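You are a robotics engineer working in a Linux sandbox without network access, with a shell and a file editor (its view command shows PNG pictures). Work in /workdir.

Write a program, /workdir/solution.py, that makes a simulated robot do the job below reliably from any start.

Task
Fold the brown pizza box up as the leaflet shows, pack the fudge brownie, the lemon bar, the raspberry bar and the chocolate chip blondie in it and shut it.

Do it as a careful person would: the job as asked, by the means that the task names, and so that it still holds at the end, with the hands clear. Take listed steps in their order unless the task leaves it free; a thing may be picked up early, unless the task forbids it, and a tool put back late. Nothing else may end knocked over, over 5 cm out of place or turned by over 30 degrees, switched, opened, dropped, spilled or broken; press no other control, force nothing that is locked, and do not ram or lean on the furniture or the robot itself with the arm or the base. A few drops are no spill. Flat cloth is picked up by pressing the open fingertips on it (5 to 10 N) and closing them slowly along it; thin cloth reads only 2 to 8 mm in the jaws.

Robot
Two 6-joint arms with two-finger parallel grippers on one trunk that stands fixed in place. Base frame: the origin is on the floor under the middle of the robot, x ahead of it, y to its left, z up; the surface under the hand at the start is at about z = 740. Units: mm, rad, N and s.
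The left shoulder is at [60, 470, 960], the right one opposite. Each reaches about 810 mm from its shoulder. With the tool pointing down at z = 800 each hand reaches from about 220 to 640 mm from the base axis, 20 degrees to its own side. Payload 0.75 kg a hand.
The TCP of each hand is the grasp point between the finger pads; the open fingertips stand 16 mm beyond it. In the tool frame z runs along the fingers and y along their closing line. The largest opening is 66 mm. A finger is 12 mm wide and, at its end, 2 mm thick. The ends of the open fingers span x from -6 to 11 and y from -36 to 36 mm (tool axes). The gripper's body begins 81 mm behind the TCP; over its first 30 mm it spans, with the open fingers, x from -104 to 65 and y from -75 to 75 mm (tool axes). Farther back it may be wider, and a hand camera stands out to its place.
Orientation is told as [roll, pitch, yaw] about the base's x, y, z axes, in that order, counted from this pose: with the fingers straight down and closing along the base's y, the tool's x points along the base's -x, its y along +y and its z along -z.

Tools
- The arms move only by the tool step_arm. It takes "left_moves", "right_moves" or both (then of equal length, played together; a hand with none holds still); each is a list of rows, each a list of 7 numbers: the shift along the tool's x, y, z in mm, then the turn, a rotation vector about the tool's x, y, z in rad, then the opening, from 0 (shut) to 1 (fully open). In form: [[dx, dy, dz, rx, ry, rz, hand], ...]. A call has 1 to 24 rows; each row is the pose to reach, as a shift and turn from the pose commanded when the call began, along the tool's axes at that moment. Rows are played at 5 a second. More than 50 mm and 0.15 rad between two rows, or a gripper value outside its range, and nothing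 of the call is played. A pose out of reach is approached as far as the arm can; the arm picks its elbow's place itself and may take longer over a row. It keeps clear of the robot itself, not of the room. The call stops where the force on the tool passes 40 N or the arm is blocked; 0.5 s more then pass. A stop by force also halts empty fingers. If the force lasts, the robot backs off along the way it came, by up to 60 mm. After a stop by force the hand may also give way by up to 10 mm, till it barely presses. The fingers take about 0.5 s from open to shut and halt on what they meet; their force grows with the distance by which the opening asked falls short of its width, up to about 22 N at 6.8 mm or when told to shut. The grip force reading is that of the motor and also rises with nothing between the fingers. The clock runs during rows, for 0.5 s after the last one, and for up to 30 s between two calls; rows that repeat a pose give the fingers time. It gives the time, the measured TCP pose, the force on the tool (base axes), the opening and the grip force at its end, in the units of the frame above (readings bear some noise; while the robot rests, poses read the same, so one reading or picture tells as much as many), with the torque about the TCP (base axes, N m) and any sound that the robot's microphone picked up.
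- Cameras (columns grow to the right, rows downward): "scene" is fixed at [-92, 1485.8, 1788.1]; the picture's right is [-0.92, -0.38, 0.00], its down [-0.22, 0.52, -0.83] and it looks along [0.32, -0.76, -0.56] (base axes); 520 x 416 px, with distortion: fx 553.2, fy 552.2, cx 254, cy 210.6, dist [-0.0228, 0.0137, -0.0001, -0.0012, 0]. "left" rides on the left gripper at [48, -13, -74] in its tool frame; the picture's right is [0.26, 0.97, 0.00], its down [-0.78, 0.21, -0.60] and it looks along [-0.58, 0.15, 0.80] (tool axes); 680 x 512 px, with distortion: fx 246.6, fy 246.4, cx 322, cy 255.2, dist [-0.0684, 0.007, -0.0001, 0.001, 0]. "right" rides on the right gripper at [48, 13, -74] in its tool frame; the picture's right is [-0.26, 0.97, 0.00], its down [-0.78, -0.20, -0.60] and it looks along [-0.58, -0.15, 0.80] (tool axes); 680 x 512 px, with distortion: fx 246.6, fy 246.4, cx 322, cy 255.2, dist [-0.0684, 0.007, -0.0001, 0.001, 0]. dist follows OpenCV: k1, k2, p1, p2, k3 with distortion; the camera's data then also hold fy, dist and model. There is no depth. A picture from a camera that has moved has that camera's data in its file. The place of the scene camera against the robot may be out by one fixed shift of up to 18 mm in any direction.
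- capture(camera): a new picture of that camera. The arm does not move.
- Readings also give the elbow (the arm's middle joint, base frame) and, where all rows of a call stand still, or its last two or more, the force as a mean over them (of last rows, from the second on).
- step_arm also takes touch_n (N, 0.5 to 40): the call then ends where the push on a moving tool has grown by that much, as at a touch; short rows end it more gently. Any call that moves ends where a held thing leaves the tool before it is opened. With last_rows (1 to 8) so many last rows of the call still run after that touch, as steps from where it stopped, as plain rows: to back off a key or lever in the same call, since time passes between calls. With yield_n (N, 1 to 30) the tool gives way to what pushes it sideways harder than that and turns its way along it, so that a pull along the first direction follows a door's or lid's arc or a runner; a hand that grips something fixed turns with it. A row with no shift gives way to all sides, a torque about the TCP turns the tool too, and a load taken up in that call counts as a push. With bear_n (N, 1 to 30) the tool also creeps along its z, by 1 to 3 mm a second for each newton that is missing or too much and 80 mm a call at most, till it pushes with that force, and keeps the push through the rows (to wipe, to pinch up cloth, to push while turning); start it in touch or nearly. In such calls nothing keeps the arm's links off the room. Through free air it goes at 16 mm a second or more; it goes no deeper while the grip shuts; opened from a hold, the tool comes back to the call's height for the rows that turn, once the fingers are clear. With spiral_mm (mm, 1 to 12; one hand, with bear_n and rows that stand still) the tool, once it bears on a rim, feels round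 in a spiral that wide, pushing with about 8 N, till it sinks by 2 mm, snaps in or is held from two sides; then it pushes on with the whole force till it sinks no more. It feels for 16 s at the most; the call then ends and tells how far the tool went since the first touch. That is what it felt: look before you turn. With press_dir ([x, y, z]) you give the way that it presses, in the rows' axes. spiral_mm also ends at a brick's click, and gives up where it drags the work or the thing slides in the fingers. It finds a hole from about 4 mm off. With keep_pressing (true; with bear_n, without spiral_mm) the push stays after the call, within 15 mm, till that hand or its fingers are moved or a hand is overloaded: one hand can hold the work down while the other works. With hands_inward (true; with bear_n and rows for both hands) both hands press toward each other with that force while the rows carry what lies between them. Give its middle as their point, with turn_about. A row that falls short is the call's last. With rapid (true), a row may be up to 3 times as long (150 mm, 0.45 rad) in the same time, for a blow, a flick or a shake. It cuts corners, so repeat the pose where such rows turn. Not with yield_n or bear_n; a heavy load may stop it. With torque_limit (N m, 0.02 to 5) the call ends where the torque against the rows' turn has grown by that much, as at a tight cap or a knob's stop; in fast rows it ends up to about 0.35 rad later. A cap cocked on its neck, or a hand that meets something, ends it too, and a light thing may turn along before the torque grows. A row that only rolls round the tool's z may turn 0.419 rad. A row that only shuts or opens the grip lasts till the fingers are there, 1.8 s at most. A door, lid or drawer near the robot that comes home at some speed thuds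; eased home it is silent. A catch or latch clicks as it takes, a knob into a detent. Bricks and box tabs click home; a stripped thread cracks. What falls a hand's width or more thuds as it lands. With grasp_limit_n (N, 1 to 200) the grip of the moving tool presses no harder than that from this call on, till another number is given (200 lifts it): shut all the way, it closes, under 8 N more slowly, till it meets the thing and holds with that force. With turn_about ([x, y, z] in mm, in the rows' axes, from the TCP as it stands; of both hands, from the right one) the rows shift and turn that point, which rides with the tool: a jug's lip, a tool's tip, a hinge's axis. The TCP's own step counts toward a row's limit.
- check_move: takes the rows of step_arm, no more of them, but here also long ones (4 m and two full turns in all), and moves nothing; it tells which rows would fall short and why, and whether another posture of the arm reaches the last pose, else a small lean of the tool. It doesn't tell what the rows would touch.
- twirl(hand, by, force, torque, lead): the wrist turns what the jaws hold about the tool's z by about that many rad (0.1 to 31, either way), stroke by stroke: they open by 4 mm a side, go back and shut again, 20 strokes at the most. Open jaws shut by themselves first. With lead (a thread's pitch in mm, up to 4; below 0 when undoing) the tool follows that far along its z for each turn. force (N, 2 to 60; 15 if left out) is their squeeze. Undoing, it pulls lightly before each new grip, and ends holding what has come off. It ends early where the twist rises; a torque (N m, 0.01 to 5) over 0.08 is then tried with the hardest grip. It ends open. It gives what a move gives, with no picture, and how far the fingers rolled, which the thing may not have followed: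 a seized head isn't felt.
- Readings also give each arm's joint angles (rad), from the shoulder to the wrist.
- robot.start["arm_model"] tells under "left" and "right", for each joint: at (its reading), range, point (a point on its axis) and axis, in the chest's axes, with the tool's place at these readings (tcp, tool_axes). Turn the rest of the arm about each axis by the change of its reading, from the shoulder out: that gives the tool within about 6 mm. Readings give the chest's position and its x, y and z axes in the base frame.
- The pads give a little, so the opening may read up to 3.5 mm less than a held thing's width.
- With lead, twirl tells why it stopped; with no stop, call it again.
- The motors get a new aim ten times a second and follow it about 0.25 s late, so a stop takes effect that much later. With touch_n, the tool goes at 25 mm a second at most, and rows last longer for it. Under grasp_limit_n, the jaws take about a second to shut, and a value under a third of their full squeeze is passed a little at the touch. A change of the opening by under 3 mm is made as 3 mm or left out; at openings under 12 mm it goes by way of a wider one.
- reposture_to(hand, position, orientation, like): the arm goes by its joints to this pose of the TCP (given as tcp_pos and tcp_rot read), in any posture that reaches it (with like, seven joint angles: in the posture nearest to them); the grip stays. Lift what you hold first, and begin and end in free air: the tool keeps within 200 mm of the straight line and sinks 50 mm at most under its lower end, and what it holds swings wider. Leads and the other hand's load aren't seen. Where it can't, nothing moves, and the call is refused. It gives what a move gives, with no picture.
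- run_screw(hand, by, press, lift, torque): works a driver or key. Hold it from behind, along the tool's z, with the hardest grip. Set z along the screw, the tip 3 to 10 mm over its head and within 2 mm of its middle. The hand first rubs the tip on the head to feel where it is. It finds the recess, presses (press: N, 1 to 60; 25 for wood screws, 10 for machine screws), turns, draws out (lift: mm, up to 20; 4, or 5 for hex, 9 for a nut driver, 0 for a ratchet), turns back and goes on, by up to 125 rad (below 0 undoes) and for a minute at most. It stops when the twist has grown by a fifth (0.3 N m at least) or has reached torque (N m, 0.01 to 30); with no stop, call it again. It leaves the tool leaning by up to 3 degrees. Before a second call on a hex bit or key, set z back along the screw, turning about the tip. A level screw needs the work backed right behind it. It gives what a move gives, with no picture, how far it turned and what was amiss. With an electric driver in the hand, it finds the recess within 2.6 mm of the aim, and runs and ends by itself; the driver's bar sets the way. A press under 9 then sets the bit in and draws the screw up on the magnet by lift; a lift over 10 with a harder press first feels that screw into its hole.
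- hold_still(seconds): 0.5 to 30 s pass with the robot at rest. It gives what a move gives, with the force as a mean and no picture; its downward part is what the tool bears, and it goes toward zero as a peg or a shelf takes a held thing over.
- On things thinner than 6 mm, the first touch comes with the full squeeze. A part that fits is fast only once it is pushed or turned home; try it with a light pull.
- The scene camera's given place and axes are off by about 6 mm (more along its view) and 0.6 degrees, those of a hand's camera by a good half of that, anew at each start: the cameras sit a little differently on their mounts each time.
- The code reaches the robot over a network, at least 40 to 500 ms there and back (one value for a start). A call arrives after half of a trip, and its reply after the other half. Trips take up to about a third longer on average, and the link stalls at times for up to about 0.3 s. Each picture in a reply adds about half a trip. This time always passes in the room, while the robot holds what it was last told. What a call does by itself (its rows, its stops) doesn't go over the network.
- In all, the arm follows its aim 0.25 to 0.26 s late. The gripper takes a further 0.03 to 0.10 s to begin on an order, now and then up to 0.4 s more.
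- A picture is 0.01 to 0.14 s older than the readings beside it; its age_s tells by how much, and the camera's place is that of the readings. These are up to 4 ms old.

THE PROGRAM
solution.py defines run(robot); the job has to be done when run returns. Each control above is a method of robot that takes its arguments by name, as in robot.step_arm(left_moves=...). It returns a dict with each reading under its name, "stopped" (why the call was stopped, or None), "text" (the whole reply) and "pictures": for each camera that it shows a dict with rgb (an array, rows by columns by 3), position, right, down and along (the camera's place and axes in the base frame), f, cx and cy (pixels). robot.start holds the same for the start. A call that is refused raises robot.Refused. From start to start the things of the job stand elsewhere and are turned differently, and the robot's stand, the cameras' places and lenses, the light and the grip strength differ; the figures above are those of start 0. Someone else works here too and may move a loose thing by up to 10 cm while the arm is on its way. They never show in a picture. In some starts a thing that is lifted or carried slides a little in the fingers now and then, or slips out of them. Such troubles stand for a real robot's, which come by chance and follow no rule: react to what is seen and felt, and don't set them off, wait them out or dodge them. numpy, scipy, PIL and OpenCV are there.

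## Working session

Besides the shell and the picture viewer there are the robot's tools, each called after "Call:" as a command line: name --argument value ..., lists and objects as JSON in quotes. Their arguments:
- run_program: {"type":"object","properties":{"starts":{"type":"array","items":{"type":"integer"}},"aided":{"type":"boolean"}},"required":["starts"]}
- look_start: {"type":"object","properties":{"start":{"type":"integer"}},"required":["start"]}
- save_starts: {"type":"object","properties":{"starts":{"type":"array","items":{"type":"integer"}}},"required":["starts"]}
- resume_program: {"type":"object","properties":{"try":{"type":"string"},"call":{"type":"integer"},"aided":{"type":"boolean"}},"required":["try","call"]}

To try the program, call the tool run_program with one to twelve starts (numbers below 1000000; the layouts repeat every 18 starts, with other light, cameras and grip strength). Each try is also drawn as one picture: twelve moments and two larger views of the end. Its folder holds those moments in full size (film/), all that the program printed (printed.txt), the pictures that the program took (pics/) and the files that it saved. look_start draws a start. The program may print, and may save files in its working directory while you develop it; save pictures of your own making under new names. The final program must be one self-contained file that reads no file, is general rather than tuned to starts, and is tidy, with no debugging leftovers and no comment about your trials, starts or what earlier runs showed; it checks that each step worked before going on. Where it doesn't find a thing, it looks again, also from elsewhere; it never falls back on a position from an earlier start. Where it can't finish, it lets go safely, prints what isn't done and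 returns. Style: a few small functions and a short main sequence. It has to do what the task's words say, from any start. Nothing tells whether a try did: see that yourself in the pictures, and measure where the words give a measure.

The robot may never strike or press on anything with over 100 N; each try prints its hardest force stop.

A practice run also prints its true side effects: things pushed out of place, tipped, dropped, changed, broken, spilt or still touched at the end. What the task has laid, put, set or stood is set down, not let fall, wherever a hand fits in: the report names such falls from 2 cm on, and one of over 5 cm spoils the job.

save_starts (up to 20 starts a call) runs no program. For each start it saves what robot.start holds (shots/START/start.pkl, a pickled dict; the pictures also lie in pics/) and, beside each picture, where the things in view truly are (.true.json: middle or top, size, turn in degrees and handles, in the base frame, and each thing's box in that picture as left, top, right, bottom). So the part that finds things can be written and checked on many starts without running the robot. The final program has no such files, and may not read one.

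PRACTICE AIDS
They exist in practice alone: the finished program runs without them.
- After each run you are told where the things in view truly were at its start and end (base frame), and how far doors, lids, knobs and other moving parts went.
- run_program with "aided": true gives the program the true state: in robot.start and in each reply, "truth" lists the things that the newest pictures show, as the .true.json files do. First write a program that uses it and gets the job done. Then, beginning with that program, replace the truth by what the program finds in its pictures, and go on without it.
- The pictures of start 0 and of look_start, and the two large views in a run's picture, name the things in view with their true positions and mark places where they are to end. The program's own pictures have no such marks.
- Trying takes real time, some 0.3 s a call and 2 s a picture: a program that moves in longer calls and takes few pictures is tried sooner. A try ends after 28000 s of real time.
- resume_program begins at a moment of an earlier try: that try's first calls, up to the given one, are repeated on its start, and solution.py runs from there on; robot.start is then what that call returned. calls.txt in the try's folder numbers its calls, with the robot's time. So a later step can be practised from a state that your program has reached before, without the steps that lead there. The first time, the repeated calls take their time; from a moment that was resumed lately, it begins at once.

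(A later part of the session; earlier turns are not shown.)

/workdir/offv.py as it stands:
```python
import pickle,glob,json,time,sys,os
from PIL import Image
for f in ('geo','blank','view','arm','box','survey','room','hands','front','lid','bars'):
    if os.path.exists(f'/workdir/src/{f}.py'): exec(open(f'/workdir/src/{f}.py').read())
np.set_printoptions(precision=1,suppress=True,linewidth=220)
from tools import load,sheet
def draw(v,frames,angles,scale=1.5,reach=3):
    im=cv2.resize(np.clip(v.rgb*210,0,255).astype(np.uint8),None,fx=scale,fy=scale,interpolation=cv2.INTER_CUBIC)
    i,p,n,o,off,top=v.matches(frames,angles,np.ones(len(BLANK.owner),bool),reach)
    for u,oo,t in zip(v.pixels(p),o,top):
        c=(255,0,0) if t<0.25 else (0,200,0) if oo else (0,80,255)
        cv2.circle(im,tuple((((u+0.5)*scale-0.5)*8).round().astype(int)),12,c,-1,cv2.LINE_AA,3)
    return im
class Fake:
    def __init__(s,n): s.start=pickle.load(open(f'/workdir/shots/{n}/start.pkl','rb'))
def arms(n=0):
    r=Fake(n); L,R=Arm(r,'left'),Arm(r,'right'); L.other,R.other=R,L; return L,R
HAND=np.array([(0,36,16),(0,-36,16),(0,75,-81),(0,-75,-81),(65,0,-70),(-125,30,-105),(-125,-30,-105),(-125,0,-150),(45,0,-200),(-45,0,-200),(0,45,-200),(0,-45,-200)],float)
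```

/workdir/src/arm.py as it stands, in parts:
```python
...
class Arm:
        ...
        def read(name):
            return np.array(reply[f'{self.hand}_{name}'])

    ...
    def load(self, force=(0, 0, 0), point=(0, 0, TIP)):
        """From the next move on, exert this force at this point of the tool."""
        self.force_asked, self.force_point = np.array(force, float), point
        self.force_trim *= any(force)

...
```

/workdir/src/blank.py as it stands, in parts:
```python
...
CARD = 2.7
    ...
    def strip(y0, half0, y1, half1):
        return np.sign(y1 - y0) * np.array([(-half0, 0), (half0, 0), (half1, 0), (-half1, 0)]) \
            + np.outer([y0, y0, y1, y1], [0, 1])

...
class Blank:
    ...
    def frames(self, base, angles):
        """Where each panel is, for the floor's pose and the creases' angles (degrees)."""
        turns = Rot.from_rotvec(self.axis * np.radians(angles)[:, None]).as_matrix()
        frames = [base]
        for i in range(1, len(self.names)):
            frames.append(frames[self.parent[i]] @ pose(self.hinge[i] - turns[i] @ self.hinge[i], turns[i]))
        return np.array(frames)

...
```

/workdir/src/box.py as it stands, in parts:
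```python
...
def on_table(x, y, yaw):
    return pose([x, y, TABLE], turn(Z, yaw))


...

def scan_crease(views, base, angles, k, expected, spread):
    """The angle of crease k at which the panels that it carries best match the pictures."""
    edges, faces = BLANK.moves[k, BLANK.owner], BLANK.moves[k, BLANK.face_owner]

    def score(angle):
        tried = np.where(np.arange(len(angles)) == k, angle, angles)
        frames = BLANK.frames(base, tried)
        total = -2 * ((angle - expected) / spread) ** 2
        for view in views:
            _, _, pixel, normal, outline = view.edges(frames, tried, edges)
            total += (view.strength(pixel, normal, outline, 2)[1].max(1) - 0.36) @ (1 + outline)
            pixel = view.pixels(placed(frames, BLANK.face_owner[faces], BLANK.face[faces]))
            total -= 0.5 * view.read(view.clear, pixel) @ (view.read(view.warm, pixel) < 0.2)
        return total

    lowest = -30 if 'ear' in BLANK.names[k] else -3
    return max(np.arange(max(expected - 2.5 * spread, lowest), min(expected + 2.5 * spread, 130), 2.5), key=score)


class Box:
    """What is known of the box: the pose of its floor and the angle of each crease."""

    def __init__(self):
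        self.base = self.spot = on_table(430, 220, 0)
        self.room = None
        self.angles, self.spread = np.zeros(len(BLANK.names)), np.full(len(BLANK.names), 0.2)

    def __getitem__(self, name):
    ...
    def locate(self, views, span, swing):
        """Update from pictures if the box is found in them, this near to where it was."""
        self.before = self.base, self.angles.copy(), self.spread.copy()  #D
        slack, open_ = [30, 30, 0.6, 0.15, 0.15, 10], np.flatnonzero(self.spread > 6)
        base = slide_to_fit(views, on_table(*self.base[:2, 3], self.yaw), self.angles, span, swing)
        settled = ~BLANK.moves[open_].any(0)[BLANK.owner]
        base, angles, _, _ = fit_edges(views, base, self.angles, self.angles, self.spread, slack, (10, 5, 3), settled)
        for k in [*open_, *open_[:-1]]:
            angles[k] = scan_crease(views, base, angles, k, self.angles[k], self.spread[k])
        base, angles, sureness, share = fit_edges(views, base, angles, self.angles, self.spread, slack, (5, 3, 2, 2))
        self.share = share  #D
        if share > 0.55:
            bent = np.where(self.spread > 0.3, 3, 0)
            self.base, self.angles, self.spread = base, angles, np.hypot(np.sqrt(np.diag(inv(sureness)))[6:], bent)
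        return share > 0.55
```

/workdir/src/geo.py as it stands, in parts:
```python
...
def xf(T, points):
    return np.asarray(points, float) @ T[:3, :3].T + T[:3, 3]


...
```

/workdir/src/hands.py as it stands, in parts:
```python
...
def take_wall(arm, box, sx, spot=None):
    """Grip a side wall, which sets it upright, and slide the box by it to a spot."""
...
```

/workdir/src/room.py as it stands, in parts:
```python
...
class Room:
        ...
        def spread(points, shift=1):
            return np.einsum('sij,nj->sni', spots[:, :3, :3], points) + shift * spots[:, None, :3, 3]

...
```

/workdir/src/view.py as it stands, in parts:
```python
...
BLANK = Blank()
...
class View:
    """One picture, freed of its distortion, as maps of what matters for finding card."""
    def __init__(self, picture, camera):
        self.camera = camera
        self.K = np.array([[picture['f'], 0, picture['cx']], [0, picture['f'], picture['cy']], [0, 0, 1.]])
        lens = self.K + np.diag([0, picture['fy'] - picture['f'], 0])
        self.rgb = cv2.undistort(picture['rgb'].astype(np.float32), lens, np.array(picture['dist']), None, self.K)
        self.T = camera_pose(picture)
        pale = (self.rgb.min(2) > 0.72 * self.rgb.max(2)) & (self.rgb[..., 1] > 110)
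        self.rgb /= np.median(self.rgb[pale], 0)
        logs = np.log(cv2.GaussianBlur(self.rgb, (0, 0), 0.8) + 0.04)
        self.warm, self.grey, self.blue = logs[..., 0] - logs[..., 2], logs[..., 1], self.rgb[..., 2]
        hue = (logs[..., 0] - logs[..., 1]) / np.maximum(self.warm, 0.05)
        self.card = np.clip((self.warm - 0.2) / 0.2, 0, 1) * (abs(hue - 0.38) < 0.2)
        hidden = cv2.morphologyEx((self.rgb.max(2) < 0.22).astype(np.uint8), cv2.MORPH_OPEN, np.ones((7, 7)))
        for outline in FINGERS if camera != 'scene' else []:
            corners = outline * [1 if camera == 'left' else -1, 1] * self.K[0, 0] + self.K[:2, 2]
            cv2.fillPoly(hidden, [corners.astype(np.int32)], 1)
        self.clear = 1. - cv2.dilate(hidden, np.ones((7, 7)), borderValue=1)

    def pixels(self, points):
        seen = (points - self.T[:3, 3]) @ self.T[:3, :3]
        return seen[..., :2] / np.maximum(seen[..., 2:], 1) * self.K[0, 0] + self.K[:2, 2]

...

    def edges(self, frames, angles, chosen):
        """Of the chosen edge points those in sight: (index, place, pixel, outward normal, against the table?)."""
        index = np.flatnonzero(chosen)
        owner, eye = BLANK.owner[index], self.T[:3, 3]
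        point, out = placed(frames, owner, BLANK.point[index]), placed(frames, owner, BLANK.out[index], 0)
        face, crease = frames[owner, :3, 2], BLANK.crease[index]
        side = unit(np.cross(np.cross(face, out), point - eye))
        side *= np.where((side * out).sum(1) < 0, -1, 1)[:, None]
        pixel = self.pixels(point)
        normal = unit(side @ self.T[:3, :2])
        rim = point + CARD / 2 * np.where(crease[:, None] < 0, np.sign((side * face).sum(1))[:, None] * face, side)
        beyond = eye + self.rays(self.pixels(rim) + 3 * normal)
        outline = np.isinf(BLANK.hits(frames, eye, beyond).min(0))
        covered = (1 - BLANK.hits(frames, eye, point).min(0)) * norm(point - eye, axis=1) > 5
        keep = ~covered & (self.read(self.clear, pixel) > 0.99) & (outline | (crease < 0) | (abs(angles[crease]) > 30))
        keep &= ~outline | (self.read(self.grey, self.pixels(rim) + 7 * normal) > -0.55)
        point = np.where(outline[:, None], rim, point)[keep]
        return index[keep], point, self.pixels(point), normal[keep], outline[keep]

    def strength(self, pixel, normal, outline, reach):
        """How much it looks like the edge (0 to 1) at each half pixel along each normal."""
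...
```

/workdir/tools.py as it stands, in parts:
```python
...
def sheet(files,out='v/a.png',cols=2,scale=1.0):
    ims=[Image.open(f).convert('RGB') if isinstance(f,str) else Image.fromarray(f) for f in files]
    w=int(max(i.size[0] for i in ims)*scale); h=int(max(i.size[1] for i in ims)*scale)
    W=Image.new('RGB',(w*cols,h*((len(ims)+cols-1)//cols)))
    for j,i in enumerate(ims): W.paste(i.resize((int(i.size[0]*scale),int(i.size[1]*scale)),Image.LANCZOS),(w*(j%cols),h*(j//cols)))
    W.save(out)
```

Call:
run_program --starts '[0,3]' --aided true

```text
start 0: the program ran to its end; ended at 754 s after 460 calls; force stops 0; side effects: none; picture: runs/084_start0/film.png
truly, at the start (base frame, mm): brown pizza box middle [458.0, 199.0, 741.0], turned 17.0 degrees; fudge brownie middle [595.0, -283.0, 754.0], turned 74.0 degrees; brown pizza box inside top [457.0, 201.0, 743.0], turned 17.0 degrees; lemon bar middle [619.0, -213.0, 754.0], turned 72.0 degrees; raspberry bar middle [491.0, -247.0, 754.0], turned 70.0 degrees; chocolate chip blondie middle [515.0, -177.0, 754.0], turned 68.0 degrees; brown pizza box left front ear middle [380.0, 48.0, 741.0], turned to -0.0 degrees (shut 90.0, open 0.0); brown pizza box left side middle [345.0, 165.0, 741.0], turned to 0.0 degrees (shut 90.0, open 0.0); brown pizza box front wall middle [493.0, 81.0, 741.0], turned to -0.0 degrees (shut 90.0, open 0.0); brown pizza box left back ear middle [309.0, 282.0, 741.0], turned to 0.0 degrees (shut 90.0, open 0.0); brown pizza box wall top middle [502.0, 52.0, 741.0], turned to -0.0 degrees (shut 90.0, open 0.0); brown pizza box inner wall middle [510.0, 24.0, 741.0], turned to -0.0 degrees (shut 90.0, open 0.0); air vent middle [360.0, -395.0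, 751.0], turned -90.0 degrees; bottle collar middle [450.0, -395.0, 752.0], turned -90.0 degrees; small baking sheet middle [555.0, -230.0, 746.0], turned 71.0 degrees; brown pizza box back wall middle [422.0, 317.0, 741.0], turned to -0.0 degrees (shut 90.0, open 0.0)
truly, at the end (base frame, mm): brown pizza box middle [447.0, 215.0, 742.0], turned 13.0 degrees; fudge brownie middle [595.0, -283.0, 754.0], turned 74.0 degrees; brown pizza box inside top [447.0, 217.0, 743.0], turned 13.0 degrees; lemon bar middle [619.0, -213.0, 754.0], turned 72.0 degrees; raspberry bar middle [491.0, -247.0, 754.0], turned 70.0 degrees; chocolate chip blondie middle [515.0, -177.0, 754.0], turned 68.0 degrees; brown pizza box left side middle [347.0, 192.0, 765.0], turned to 63.9 degrees (shut 90.0, open 0.0); brown pizza box left front ear middle [374.0, 72.0, 765.0], turned to 0.0 degrees (shut 90.0, open 0.0); brown pizza box left back ear middle [319.0, 311.0, 765.0], turned to 0.1 degrees (shut 90.0, open 0.0); brown pizza box front wall middle [475.0, 95.0, 742.0], turned to 0.1 degrees (shut 90.0, open 0.0); brown pizza box back wall middle [420.0, 335.0, 741.0], turned to -0.0 degrees (shut 90.0, open 0.0); brown pizza box wall top middle [482.0, 66.0, 742.0], turned to -0.0 degrees (shut 90.0, open 0.0); brown pizza box right side middle [539.0, 236.0, 768.0], turned to 84.4 degrees (shut 90.0, open 0.0); brown pizza box inner wall middle [488.0, 37.0, 742.0], turned to -0.0 degrees (shut 90.0, open 0.0); brown pizza box right front ear middle [570.0, 118.0, 767.0], turned to -7.9 degrees (shut 90.0, open 0.0); brown pizza box right back ear middle [515.0, 356.0, 767.0], turned to -7.8 degrees (shut 90.0, open 0.0)
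truly, parts that move: brown pizza box left front ear turns from 90 (shut) to 0 (open) degrees: -0 at the start, -0 to 0.1 on the way, 0 at the end; brown pizza box left side turns from 90 (shut) to 0 (open) degrees: 0 at the start, 0 to 129.6 on the way, 63.9 at the end; brown pizza box front wall turns from 90 (shut) to 0 (open) degrees: -0 at the start, -0 to 0.5 on the way, 0.1 at the end; brown pizza box left back ear turns from 90 (shut) to 0 (open) degrees: 0 at the start, 0 to 0.1 on the way, 0.1 at the end; brown pizza box wall top turns from 90 (shut) to 0 (open) degrees: -0 at the start, -0.1 to -0 on the way, -0 at the end; brown pizza box inner wall turns from 90 (shut) to 0 (open) degrees: -0 at the start, -0 to -0 on the way, -0 at the end; brown pizza box back wall turns from 90 (shut) to 0 (open) degrees: -0 at the start, -0 to 1.1 on the way, -0 at the end; brown pizza box right lid wing turns from 90 (shut) to 0 (open) degrees: 0 at the start, 0 to 0 on the way, 0 at the end
36 F18 ri127] f35[g21 F19 rbe-8,ri140,rfe-8] f25[g65 F17 ri86]
162 259s  [431 208] 18 sh0.92 err [-0.2  0.5] -0.0 ri87 rfe-8 rbe-11(-8)
   plan 0.0 0.0 [430.9 207.5] 18 1
165 263s  [431 207] 18 sh0.93 err [0.2 0.2] -0.1 ri85 rfe-7 rbe-10
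     a-2[g62 F25 ] a12[g47 F21 ] f37[g35 F25 ] f41[g20 F24 ] f46[g0 F19 ] f25[g65 F7 ]
189 304s  [437 208] 18 sh0.93 err [ 0.2 -0.2] -0.2 ri85 rfe-8 rbe-11(-8)
     a-2[g61 F26 ] a12[g46 F22 ] f37[g31 F22 ] f41[g16 F20 ] f46[g5 F28 ] f25[g65 F8 ]
213 341s  [436 208] 17 sh0.93 err [0.3 0.1] 0.1 ri85 rfe-8 rbe-12(-8)
     a-2[g62 F28 ] a12[g48 F21 ] f37[g33 F22 ] f41[g18 F23 ] f46[g0 F21 ] f25[g65 F8 ]
238 378s  [437 207] 17 sh0.94 err [-0.7 -0.3] 0.5 le2 ri85 rfe-8 rbe-12(-8)
     a-2[g62 F27 ] a12[g48 F16 ] f37[g34 F22 ] f41[g20 F25 ] f46[g5 F23 ] f25[g65 F10 ]
262 415s  [438 208] 16 sh0.92 err [-0.3 -0.2] 0.7 le2 ri85 rfe-8 rbe-11(-8)
     a-2[g62 F27 ] a12[g47 F21 ] f37[g36 F24 ] f41[g19 F24 ] f46[g0 F22 ] f25[g66 F8 ]
286 451s  [436 207] 15 sh0.91 err [-0.1  0.1] -0.1 le2 ri84 rfe-8 rbe-12(-8)
     a-2[g62 F25 ] a12[g61 F28 le16] a24[g45 F21 le1] f37[g31 F25 ] f41[g15 F22 ] f46[g0 F23 ] f25[g65 F8 ]
311 490s  [437 207] 15 sh0.90 err [0.1 0.5] 0.5 le3 ri84 rfe-8 rbe-12(-8)
     a-3[g62 F24 ] a12[g60 F26 le17] a24[g43 F22 le3] f37[g29 F24 ] f41[g14 F21 ] f46[g4 F23 ] f25[g66 F7 ]
335 533s  [439 207] 14 sh0.89 err [-0.1  0.5] -0.1 le4 ri84 rfe-8 rbe-11(-8)
     a-2[g60 F28 ] a12[g59 F24 le19] a24[g42 F20 le6] f37[g29 F25 ] f41[g14 F21 ] f46[g0 F22 ] f25[g65 F8 ]
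360 572s  [441 207] 14 sh0.90 err [0.2 0.1] 0.4 le6 ri84 rfe-8 rbe-12(-8)
     a-3[g60 F25 ] a12[g58 F25 le22] a24[g55 F25 le32] a36[g53 F27 le42] a46[g52 F27 le51] f36[g64 F10 le22]
382 607s  [443 207] 14 sh0.89 err [0.  0.2] 0.7 le21 ri84 rfe-8 rbe-12(-8)
     a-2[g59 F28 ] a12[g55 F26 le41] a24[g51 F26 le55] a36[g48 F27 le70] a46[g46 F27 le81]
   ! 399 ['stopped in row 6 (left hand): the held thing left the tool; the commanded pose is now the measured one']
     f46[g35 F3 le96] f46[g19 F13 le112] f46[g4 F20 le130] f25[g66 F2 le72]
409 652s  [448 208] 13 sh0.85 err [ 0.2 -0.3] 0.4 le83(71) lfe-9(0) lbe-12(0) ri83 rfe-8 rbe-11(-8)
     f28[g49 F19 le20] f32[g35 F20 ] f35[g18 F21 ] f25[g65 F14 ]
437 715s  [433 206] 12 sh0.89 err [-0.2 -0.2] 0.3 le18 lbe-12(0) ri83 rfe-7 rbe-11(-8)
     a-2[g58 F24 ] a12[g54 F24 le38] a24[g51 F27 le53] a36[g47 F27 le68] f37[g43 F25 ] f41[g42 F27 le74] f46[g10 F10 le122] f25[g65 F9 le64]
TROUBLE the left crease does not stay folded

start 3: the program ran to its end; ended at 1630 s after 760 calls; force stops 0; side effects: none; picture: runs/084_start3/film.png
truly, at the start (base frame, mm): brown pizza box middle [510.0, 313.0, 741.0], turned -3.0 degrees; fudge brownie middle [438.0, -100.0, 754.0], turned -56.0 degrees; brown pizza box inside top [510.0, 314.0, 743.0], turned -3.0 degrees; lemon bar middle [477.0, -164.0, 754.0], turned -58.0 degrees; raspberry bar middle [532.0, -43.0, 754.0], turned -60.0 degrees; chocolate chip blondie middle [571.0, -107.0, 754.0], turned -62.0 degrees; brown pizza box left front ear middle [385.0, 197.0, 741.0], turned to -0.0 degrees (shut 90.0, open 0.0); brown pizza box left side middle [392.0, 320.0, 741.0], turned to 0.0 degrees (shut 90.0, open 0.0); brown pizza box front wall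 middle [503.0, 190.0, 741.0], turned to -0.0 degrees (shut 90.0, open 0.0); brown pizza box wall top middle [501.0, 160.0, 741.0], turned to -0.0 degrees (shut 90.0, open 0.0); brown pizza box inner wall middle [499.0, 130.0, 741.0], turned to -0.0 degrees (shut 90.0, open 0.0); small baking sheet middle [505.0, -103.0, 746.0], turned -59.0 degrees; air vent middle [460.0, -295.0, 751.0], turned -90.0 degrees; handle ring middle [375.0, -350.0, 757.0], turned -90.0 degrees; brown pizza box left back ear middle [400.0, 442.0, 741.0], turned to 0.0 degrees (shut 90.0, open 0.0); bottle nipple middle [450.0, -380.0, 758.0], turned -90.0 degrees
truly, at the end (base frame, mm): brown pizza box middle [462.0, 293.0, 742.0], turned -5.0 degrees; fudge brownie middle [438.0, -100.0, 754.0], turned -56.0 degrees; brown pizza box inside top [462.0, 295.0, 743.0], turned -5.0 degrees; lemon bar middle [477.0, -164.0, 754.0], turned -58.0 degrees; raspberry bar middle [532.0, -43.0, 754.0], turned -60.0 degrees; chocolate chip blondie middle [571.0, -107.0, 754.0], turned -62.0 degrees; brown pizza box inner wall middle [449.0, 137.0, 768.0], turned to 84.3 degrees (shut 90.0, open 0.0); brown pizza box wall top middle [449.0, 140.0, 742.0], turned to 5.7 degrees (shut 90.0, open 0.0); brown pizza box front wall middle [452.0, 170.0, 741.0], turned to -0.0 degrees (shut 90.0, open 0.0); brown pizza box left front ear middle [383.0, 198.0, 774.0], turned to 73.6 degrees (shut 90.0, open 0.0); brown pizza box right front ear middle [527.0, 189.0, 776.0], turned to 79.8 degrees (shut 90.0, open 0.0); brown pizza box left side middle [365.0, 301.0, 767.0], turned to 76.3 degrees (shut 90.0, open 0.0); brown pizza box right side middle [562.0, 284.0, 767.0], turned to 70.1 degrees (shut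 90.0, open 0.0); small baking sheet middle [505.0, -103.0, 746.0], turned -59.0 degrees; brown pizza box right back ear middle [544.0, 384.0, 776.0], turned to 81.5 degrees (shut 90.0, open 0.0); brown pizza box left back ear middle [401.0, 399.0, 774.0], turned to 75.0 degrees (shut 90.0, open 0.0)
truly, parts that move: brown pizza box left front ear turns from 90 (shut) to 0 (open) degrees: -0 at the start, -55.6 to 134.9 on the way, 73.6 at the end; brown pizza box left side turns from 90 (shut) to 0 (open) degrees: 0 at the start, 0 to 153.5 on the way, 76.3 at the end; brown pizza box front wall turns from 90 (shut) to 0 (open) degrees: -0 at the start, -1.2 to 0.3 on the way, -0 at the end; brown pizza box wall top turns from 90 (shut) to 0 (open) degrees: -0 at the start, -0 to 17.1 on the way, 5.7 at the end; brown pizza box inner wall turns from 90 (shut) to 0 (open) degrees: -0 at the start, -0 to 140.7 on the way, 84.3 at the end; brown pizza box left back ear turns from 90 (shut) to 0 (open) degrees: 0 at the start, -55.5 to 134.6 on the way, 75 at the end; brown pizza box left lid wing turns from 90 (shut) to 0 (open) degrees: 0 at the start, 0 to 0.2 on the way, 0.1 at the end; brown pizza box lid turns from 90 (shut) to 0 (open) degrees: 0 at the start, 0 to 0.1 on the way, 0 at the end
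-5 sh0.88 err [0.8 1.1] 0.0 le75 lfe73 lbe74 ri70 rfe79 rbe82
     a-2[g62 F24 ] a12[g61 F27 to9,in9] a24[g60 F27 to16,in15] a36[g58 F23 in29] a46[g57 F26 to15,in42] f36[g65 F10 to4,in17]
537 1026s  [461 289] -4 sh0.91 err [-0.2 -0.1] 0.5 to0(4) in22(17) le75 lfe72 lbe75 ri70 rfe79 rbe83
     a-2[g59 F23 ] a12[g57 F26 to9,in31] a24[g54 F25 to13,in42] a36[g51 F25 in58] a46[g47 F25 to7,in77] f46[g41 F27 to1,in89] f46[g36 F30 in91] f46[g8 F15 lfe76,to10,in139] f25[g65 F15 lfe74,to6,in84]
564 1097s  [464 288] -4 sh0.79 err [0.4 0.1] 0.1 fr24(-0) to0(6) in50(84) le75 lfe73 lbe76 ri71 rfe79 rbe83
     f37[g51 F24 ] f41[g34 F22 to8,in107] f46[g16 F18 to9,in136] f25[g65 F16 to6,in84]
584 1150s  [465 289] -4 sh0.79 err [ 0.2 -0. ] 0.3 fr23(-0) to0(6) in51(84) le75 lfe73 lbe76 ri71 rfe78 rbe82
     f37[g53 F23 ] f41[g33 F20 to7,in107] f46[g15 F18 lfe76,to11,in138] f25[g65 F16 lfe74,to6,in84]
604 1204s  [465 291] -4 sh0.79 err [ 0.3 -0. ] 0.2 fr24(-0) to0(6) in50(84) le76 lfe73 lbe75 ri70 rfe78 rbe82
     f37[g54 F22 ] f41[g33 F21 to8,in108] f46[g17 F19 to10,in135] f25[g65 F16 to6,in84]
623 1256s  [464 291] -4 sh0.80 err [ 0.4 -0.5] 0.1 fr23(-0) to0(6) in52(84) le77 lfe72 lbe75 ri70 rfe78 rbe83
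     f37[g52 F24 ] f41[g35 F20 in105] f46[g17 F18 to10,in132] f25[g65 F16 to6,in84]
643 1310s  [464 293] -4 sh0.79 err [0.6 0.3] 0.1 fr24(-0) to0(6) in50(84) le76 lfe72 lbe75 ri71 rfe78 rbe83
     f37[g52 F22 ] f41[g34 F22 to7,in107] f46[g15 F17 in136] f25[g65 F15 to6,in84]
664 1365s  [464 288] -5 sh0.79 err [-0.4 -0. ] 0.9 fr24(-0) to0(6) in50(84) le76 lfe73 lbe74 ri70 rfe78 rbe82
     f37[g53 F23 ] f41[g33 F19 in106] f46[g15 F16 in133] f25[g65 F15 to6,in84]
684 1418s  [465 291] -4 sh0.79 err [0.3 0.2] 0.1 fr25(-0) to0(6) in48(84) le77 lfe73 lbe75 ri70 rfe78 rbe82
     f37[g53 F25 ] f41[g32 F19 to8,in108] f46[g14 F16 to10,in136] f25[g65 F16 to6,in84]
704 1472s  [465 293] -4 sh0.79 err [0.2 0.4] 0.1 fr25(-0) to0(6) in49(84) le77 lfe72 lbe74 ri70 rfe78 rbe82
     f37[g51 F23 ] f41[g34 F22 in106] f46[g14 F17 lfe76,to11,in138] f25[g65 F16 lfe74,to6,in84]
724 1525s  [464 288] -5 sh0.79 err [0.2 0.7] 0.7 fr24(-0) to0(6) in50(84) le76 lfe73 lbe75 ri70 rfe78 rbe82
     f37[g53 F22 ] f41[g32 F21 to8,in108] f46[g16 F19 to10,in134] f25[g65 F15 to6,in84]
743 1578s  [463 289] -5 sh0.79 err [0.6 0.2] 0.7 fr25(-0) to0(6) in49(84) le77 lfe73 lbe75 ri70 rfe79 rbe82
     f37[g52 F23 ] f41[g34 F20 in106] f46[g15 F19 to9,in137] f25[g65 F17 to6,in84]
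TROUBLE the inner crease does not stay folded
```

```bash
cd /workdir; cut -c1-230 runs/084_start0/printed.txt | head -14; echo ......; cut -c1-230 runs/084_start3/printed.txt | head -64
```

```text
misfit [2.4 2.5 2.2 3.7 3.7 2.1 1.2 1.  2.7 1.  0.6]
gauge [1.9 2.8 0.  0.  0.  0.6]
== mark s 43 58s
   plan 0.1 6.7 [440. 210.] 16 0
46 61s  [457 196] 16 sh0.87 err [0.  0.2] -0.0 
68 88s  [440 210] 16 sh0.89 err [ 0.5 -0.7] -0.1 
   plan 0.0 0.0 [439.6 210.2] 16 0
71 92s  [440 211] 16 sh0.92 err [ 0.4 -0. ] -0.1 
     a-2[g62 F25 ] a12[g61 F24 ri17] a24[g48 F25 ri3] f37[g34 F16 ] f41[g21 F18 ] f46[g6 F22 ] f25[g65 F19 ]
96 131s  [438 208] 17 sh0.83 err [0.3 0.7] 0.0 ri3
     a-3[g60 F24 ] a12[g59 F26 ri20] a24[g58 F26 ri32] a36[g56 F25 ri46] a46[g55 F28 ri56] f36[g64 F10 ri25]
118 166s  [435 206] 18 sh0.89 err [ 0.3 -0.1] 0.4 ri24
     a-3[g58 F28 ] a12[g53 F26 ri46] a24[g48 F25 ri64] f37[g39 F20 ri74]
   ! 133 ['stopped in row 6 (left hand): the held thing left the tool; the commanded pose is now the measured one']
......
misfit [1.  5.3 1.6 1.8 4.1 2.1 0.9 1.2 0.7 2.  1.4]
gauge [-1.   2.5 -0.   0.   0.   0.5]
== mark s 43 59s
   plan 0.2 3.7 [490. 300.] -4 0
46 62s  [511 311] -3 sh0.89 err [-0.3  0.1] 0.2 
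68 88s  [489 300] -4 sh0.89 err [-0.1  0.2] 0.0 
   plan 0.0 0.0 [488.7 299.9] -4 0
71 93s  [489 300] -4 sh0.94 err [0.5 0.7] -0.1 
     a-3[g61 F26 ] a12[g52 F20 ] a24[g35 F26 ] f37[g28 F30 ] f41[g14 F24 ] f46[g6 F20 ] f25[g66 F6 ]
95 130s  [498 298] -4 sh0.95 err [-0.   0.5] 0.7 
     a-3[g60 F24 ] a12[g58 F24 le16] a24[g45 F24 le0] f37[g32 F24 ] f41[g18 F24 ] f46[g1 F18 ] f25[g66 F8 ]
119 169s  [498 297] -4 sh0.93 err [0.2 0.2] 0.3 
     a-3[g61 F25 ] a12[g48 F21 ] f37[g35 F22 ] f41[g17 F23 ] f46[g1 F21 ] f25[g66 F7 ]
142 205s  [500 298] -5 sh0.95 err [1.  0.9] 0.4 
     a-2[g61 F24 ] a12[g58 F26 le16] a24[g44 F24 le1] f37[g35 F27 ] f41[g16 F19 ] f46[g0 F20 ] f25[g66 F9 ]
168 246s  [500 297] -6 sh0.95 err [1.2 0.6] 0.8 
     a-2[g61 F26 ] a12[g60 F24 le17] a24[g46 F23 le2] f37[g33 F25 ] f41[g18 F26 ] f46[g1 F17 ] f25[g66 F8 ]
193 286s  [498 298] -7 sh0.95 err [0.4 1. ] 0.0 le2
     a-2[g59 F25 ] a12[g58 F23 le18] a24[g43 F21 le5] f37[g32 F27 ] f41[g17 F24 ] f46[g1 F19 ] f25[g66 F8 ]
218 325s  [501 297] -7 sh0.95 err [0.6 0.1] 0.3 le4
     a-3[g61 F23 ] a12[g59 F24 le21] a24[g57 F25 le32] a36[g55 F26 le43] a46[g54 F27 le53] f36[g65 F8 le23]
240 365s  [499 296] -8 sh0.94 err [ 0.3 -0.1] -0.2 le23
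     a-3[g58 F23 ] a12[g53 F25 le43] a24[g50 F26 le58] f37[g42 F26 le69] f41[g41 F28 le74] f46[g5 F7 le128] f25[g66 F7 le68]
264 404s  [506 298] -8 sh0.93 err [1.3 0.3] 0.5 le68 lbe-3(0)
     f32[g51 F19 le103] f36[g33 F21 le127] f40[g19 F24 lfe-23,le147,lbe-23] f25[g66 F8 lfe-30,le92,lbe-30]
285 460s  [500 297] -8 sh0.93 err [1.2 0.7] 0.5 le91 lfe-1(-30) lbe-30
   plan 0.4 47.0 [450. 300.] 0 -1
288 463s  [499 297] -8 sh0.90 err [-0.2  0.2] 0.6 le92 lfe1(-30) lbe-29
     wall[g2 F-2 le94]
299 479s  [451 301] 0 sh0.86 err [ 0.2 -0.1] 0.6 le92 lfe0(-30) lbe-30
   plan 0.0 0.0 [450. 300.] 0 -1
302 482s  [450 301] 0 sh0.88 err [-0.7  0.1] 0.6 le94 lfe1(-30) lbe-29
     a-3[g62 F25 ] a12[g60 F25 ri17] a24[g48 F25 ri3] f37[g36 F16 ] f41[g20 F19 ] f46[g2 F20 ] f25[g66 F18 ]
325 520s  [448 299] 1 sh0.85 err [0.5 0.4] -0.2 le91 lfe0(-30) lbe-29 ri2
     a-3[g62 F25 ] a12[g60 F25 ri21] a24[g58 F27 ri33] a36[g57 F25 ri47] a46[g55 F27 ri58] f36[g65 F8 ri26]
347 556s  [448 299] 1 sh0.84 err [1.  1.1] 0.6 le91 lfe0(-30) lbe-30 ri25
     a-3[g58 F28 ] a12[g52 F26 ri50] a24[g46 F26 ri70] f37[g40 F21 ] f41[g38 F23 ri78] f46[g37 F27 ri84] f25[g65 F16 ri46]
371 595s  [436 300] 2 sh0.92 err [1.2 0.5] 0.1 le89 lfe1(-30) lbe-30 ri46 rbe-2
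     f37[g53 F22 ri84] f41[g28 F18 ri111] f46[g10 F18 rbe-3,ri136,rfe-3] f25[g65 F18 rbe-0,ri82,rfe-0]
392 650s  [443 299] 3 sh0.88 err [0.1 0.2] 0.1 le92 lfe1(-30) lbe-29 ri82 rbe-2
     f28[g53 F24 ri108] f32[g36 F16 ri134] f35[g22 F16 rbe-7,ri140,rfe-7] f25[g65 F19 rbe-10,ri86,rfe-10]
413 705s  [439 302] 1 sh0.82 err [0.2 0.1] 0.7 le89 lfe-25(-30) lbe-29 ri86 rfe-10 rbe-10
== mark sides 413 705s
   plan 0.0 0.0 [439.  302.2] 1 -1
416 711s  [439 303] 1 sh0.90 err [0.4 0.6] 0.7 le89 lfe-29 lbe-30 ri86 rfe-10 rbe-10
   ! 426 ['stopped in row 5 (left hand): the held thing left the tool; the commanded pose is now the measured one']
   plan 0.0 0.0 [439.2 302.7] 1 -1
     in[g5 F4 lfe131,le76,lbe-19]
434 770s  [425 312] 3 sh0.87 err [-0.1  0. ] 0.1 le78 lfe73 lbe-26 ri86 rfe-10 rbe-10
   plan 0.1 0.3 [420. 300.] 3 1
437 774s  [424 313] 3 sh0.90 err [-0.7  0.5] 0.3 le80 lfe73 lbe-26 ri86 rfe-10 rbe-9
   plan 0.1 0.4 [420. 300.] 3 1
     in[g4 F16 lbe-26,ri71,rfe135]
455 834s  [430 315] 1 sh0.90 err [1.  0.1] -0.1 le79 lfe72 lbe-26 ri71 rfe80 rbe-10
   plan 0.3 25.6 [470. 300.] -5 1
458 840s  [429 316] 1 sh0.93 err [0.5 0.3] -0.0 le80 lfe71 lbe-26 ri71 rfe80 rbe-10
     wall[g2 F2 ri92]
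469 856s  [468 300] -5 sh0.91 err [-0.5  0. ] 0.8 le82 lfe72 lbe-25 ri86 rfe79 rbe-12
   plan 0.0 0.0 [468.3 299.9] -5 -1
472 862s  [469 299] -5 sh0.89 err [-0.2 -0.4] 0.9 le82 lfe74 lbe-26 ri87 rfe79 rbe-11
   ! 482 ['stopped in row 5 (left hand): the held thing left the tool; the commanded pose is now the measured one']
   plan 0.0 0.0 [468.6 299.5] -5 -1
     in[g4 F1 le74,lbe133]
490 922s  [458 290] -5 sh0.90 err [-0.1 -0.1] 0.8 le75 lfe74 lbe75 ri86 rfe78 rbe-11
```

```bash
cd /workdir
cat >> offv.py <<'E'
def look_of(d,n):
    P=pickle.load(open(glob.glob(f'{d}/**/look_{n:04d}.pkl',recursive=True)[0],'rb'))
    f=[x[:-4] for x in sorted(glob.glob(d+'/pics/*.png'),key=lambda x:int(os.path.basename(x).split('_')[0])) if int(os.path.basename(x).split('_')[0])<=n][-len(P['T']):]
    V=[]
    for (c,T),x in zip(P['T'],f): assert x.endswith(c),(x,c); v=View(load(x),c); v.T=T; V.append(v)
    b=Box(); b.base,b.angles,b.spread=P['before']; b.angles=b.angles.copy(); b.spread=b.spread.copy()
    tb,ta=P['truth']; true=np.array([ta.get(k,np.nan) for k in BLANK.names])
    return V,b,P['after'],true,(inv(P['gauge'])@on_table(*tb['centre'][:2],tb['yaw']) if tb else None)
def looks(d): return sorted(int(x[-8:-4]) for x in glob.glob(f'{d}/**/look_*.pkl',recursive=True))
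E
cat > t23.py <<'E'
from offv import *
ims=[]
for d,n in (('runs/084_start0',409),('runs/084_start3',285)):
    V,b,after,true,tb=look_of(d,n)
    for v in V: ims.append(draw(v,BLANK.frames(after[0],after[1]),after[1],1))
sheet(ims,cols=2,scale=1)
E
python t23.py
```

```text
(no output)
```

View /workdir/v/a.png

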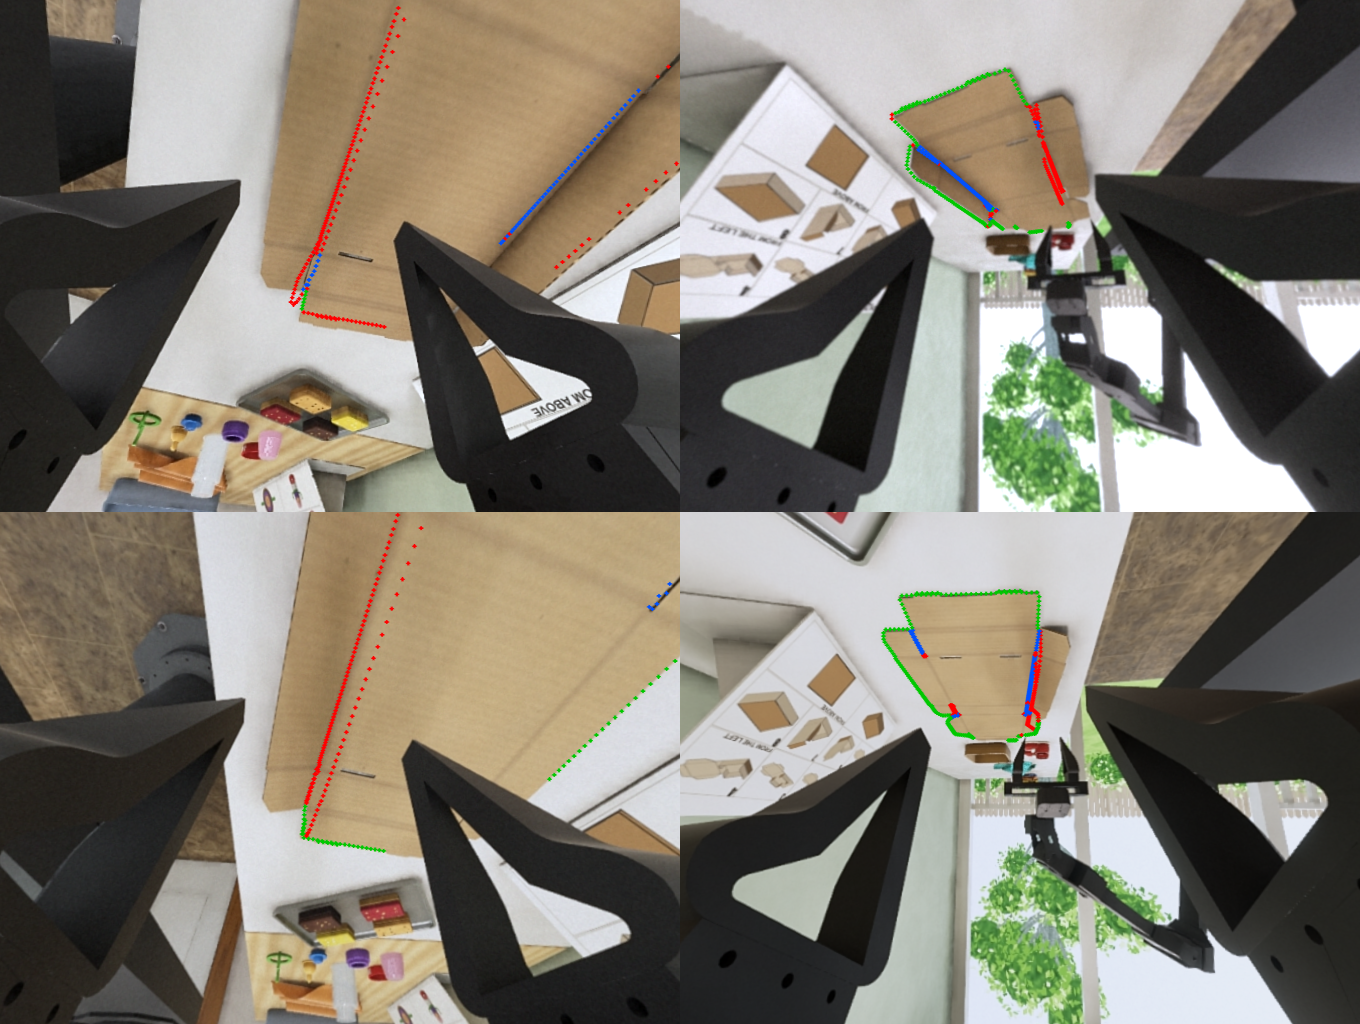

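```bash
cd /workdir && sed -n '1,4p;405,410p' runs/084_start0/calls.txt | cut -c1-150; python - <<'E'
s=open('/workdir/offv.py').read()
a=s.index("    f=[x[:-4] for x in sorted(glob.glob(d+'/pics"); b=s.index("    V=[]\n    for (c,T),x in zip(P['T']")
s=s[:a]+"""    k=sum('capture' in l for l in open(d+'/calls.txt') if l.split() and l.split()[0].strip(':.').isdigit() and int(l.split()[0].strip(':.'))>n)
    f=[x[:-4] for x in sorted(glob.glob(d+'/pics/*.png'),key=lambda x:int(os.path.basename(x).split('_')[0]))]; f=f[:len(f)-k][-len(P['T']):]
"""+s[b:]
open('/workdir/offv.py','w').write(s)
E
python t23.py
```

```text
1 1.4 s reposture_to
2 1.6 s capture
3 4.3 s reposture_to
4 5.2 s step_arm
405 648.3 s step_arm
406 650.2 s step_arm
407 651.8 s step_arm
408 652.1 s capture
409 652.5 s capture
410 654.8 s step_arm
```

View /workdir/v/a.png

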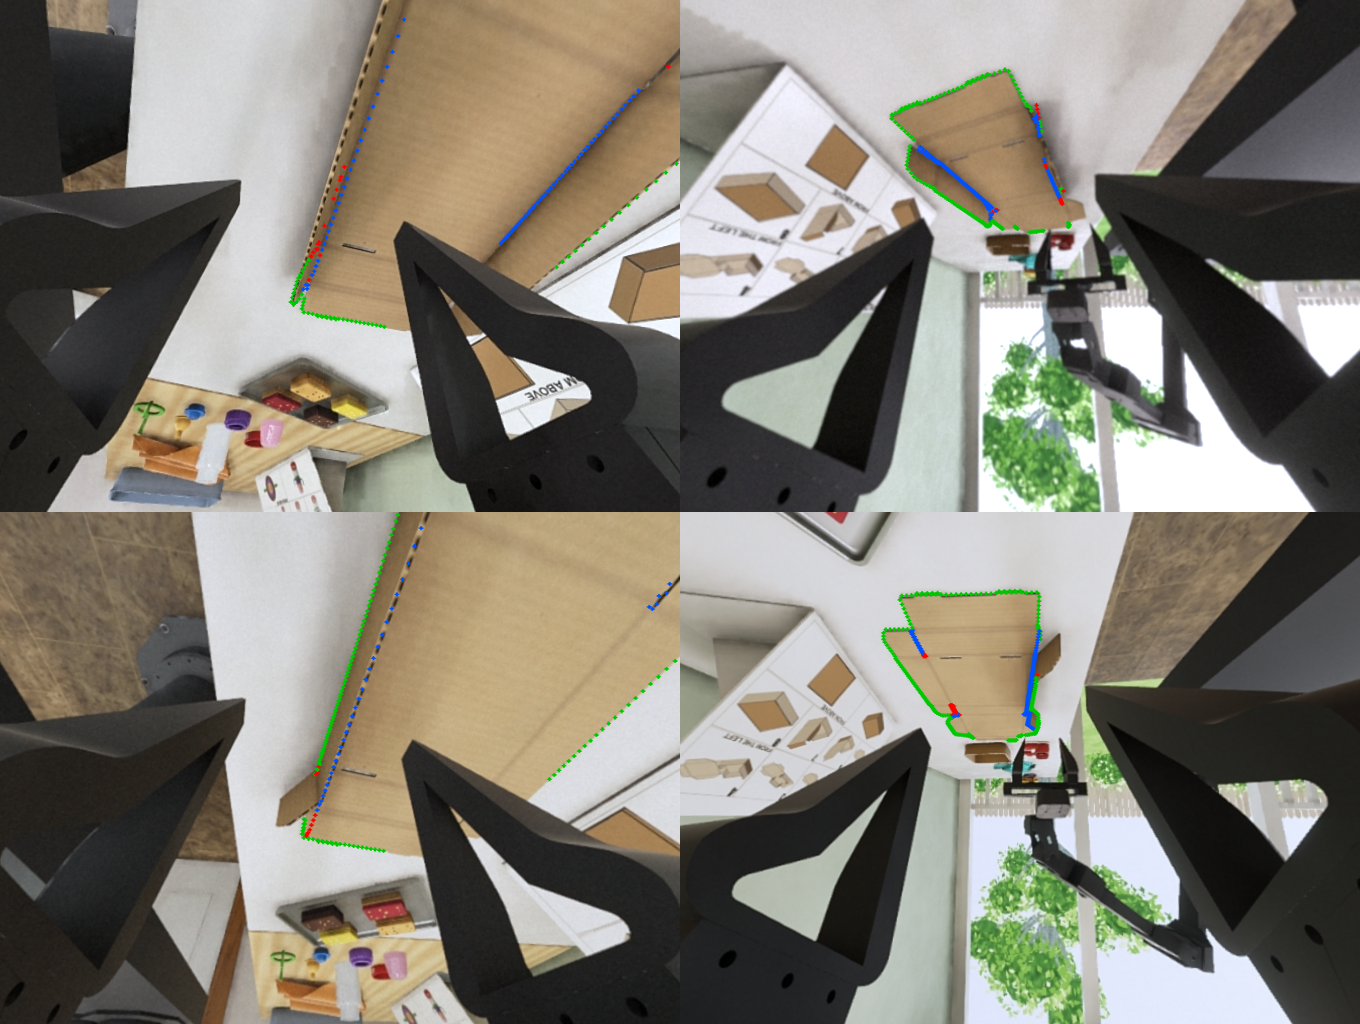

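```bash
cd /workdir && python - <<'E'
s=open('src/box.py').read()
a=s.index('def scan_crease'); b=s.index('class Box:')
s=s[:a]+'''def scan_crease(views, base, angles, k, expected, spread):
    """The angle of crease k at which the panels that it carries best match the pictures."""
    def score(angle):
        tried = np.where(np.arange(len(angles)) == k, angle, angles)
        frames = BLANK.frames(base, tried)
        total = -2 * ((angle - expected) / spread) ** 2
        for view in views:
            _, _, pixel, normal, outline = view.edges(frames, tried, BLANK.moves[k, BLANK.owner])
            total += (view.strength(pixel, normal, outline, 2)[1].max(1) - 0.36) @ (1 + outline) + view.cover(frames) / 150
        return total

    lowest = -50 if 'ear' in BLANK.names[k] else -3
    return max(np.arange(max(expected - 2.5 * spread, lowest), min(expected + 2.5 * spread, 130), 2.5), key=score)


'''+s[b:]
s=s.replace("for k in [*open_, *open_[:-1]]:","for k in 2 * sorted(open_, key=lambda k: -self.spread[k]):")
open('src/box.py','w').write(s)
s=open('src/view.py').read()
s=s.replace("""    def pixels(self""","""        self.vote = ((self.card - (self.warm < 0.2)) * self.clear)[::2, ::2]

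    def pixels(self""",1).replace("borderValue=1)\n\n        self.vote","borderValue=1)\n        self.vote")
s=s.replace("""    def edges(self""","""    def cover(self, frames):
        \"\"\"How many pixels of card the box's silhouette covers, less those of the table.\"\"\"
        mask = np.zeros(self.vote.shape, np.uint8)
        for frame, outline in zip(frames, BLANK.outlines):
            corners = self.pixels(xf(frame, np.c_[outline, np.full(len(outline), CARD / 2)]))
            cv2.fillConvexPoly(mask, (corners.clip(-4000, 4000) * 4).astype(np.int32), 1, shift=3)
        return 4 * self.vote[mask > 0].sum()

    def edges(self""")
open('src/view.py','w').write(s)
E
cat > t24.py <<'E'
from offv import *
for d in sys.argv[1:]:
    for n in looks(d):
        V,b,after,true,tb=look_of(d,n)
        if (b.spread>6).sum()==0: continue
        if d[5:8]=='084':
            for k,nm in enumerate(BLANK.names):
                if b.spread[k]==8 and 'ear' in nm: b.spread[k]=15
                if nm=='front' and b.spread[k]>6: b.angles[k]=0; b.spread[k]=0.2
        op=b.spread>6; t=time.time(); ok=b.locate(V,24,8); e=b.angles-true
        print(n,'' if ok else 'LOST',f'{time.time()-t:.1f}s',*[f'{BLANK.names[k]}:{b.angles[k]:.0f}({true[k]:.0f})' for k in np.flatnonzero(op&(abs(e)>3))],end=' | ')
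    print()
E
python t24.py runs/084_start0 runs/084_start3
```

```text
96  0.8s | 118  0.8s | 142  1.0s right back ear:-5(0) | 162  1.2s right back ear:-11(-8) | 189  0.8s | 213  0.8s | 238  0.8s | 262  0.8s | 286  0.9s | 311  0.8s | 335  0.9s | 360  0.8s | 382  0.8s | 409  1.1s left back ear:-12(0) | 437  1.1s left back ear:-12(0) | 
95  0.8s | 119  0.9s | 142  0.8s | 168  0.8s | 193  0.9s | 218  0.8s | 240  0.8s | 264  1.5s | 285  1.2s | 325  0.8s | 347  0.8s | 371  1.3s | 392  1.3s | 413  1.1s | 416  0.3s | 434  0.9s | 455  0.8s | 469  0.3s | 490  0.9s | 511  0.9s | 537  0.8s inner:21(17) | 564  0.9s inner:89(84) | 584  0.7s inner:89(84) | 604  0.7s inner:89(84) | 623  0.7s inner:89(84) | 643  0.7s inner:89(84) | 664  0.7s inner:89(84) | 684  0.8s inner:89(84) | 704  0.7s inner:89(84) | 724  0.8s inner:89(84) | 743  0.8s inner:89(84) | 
```

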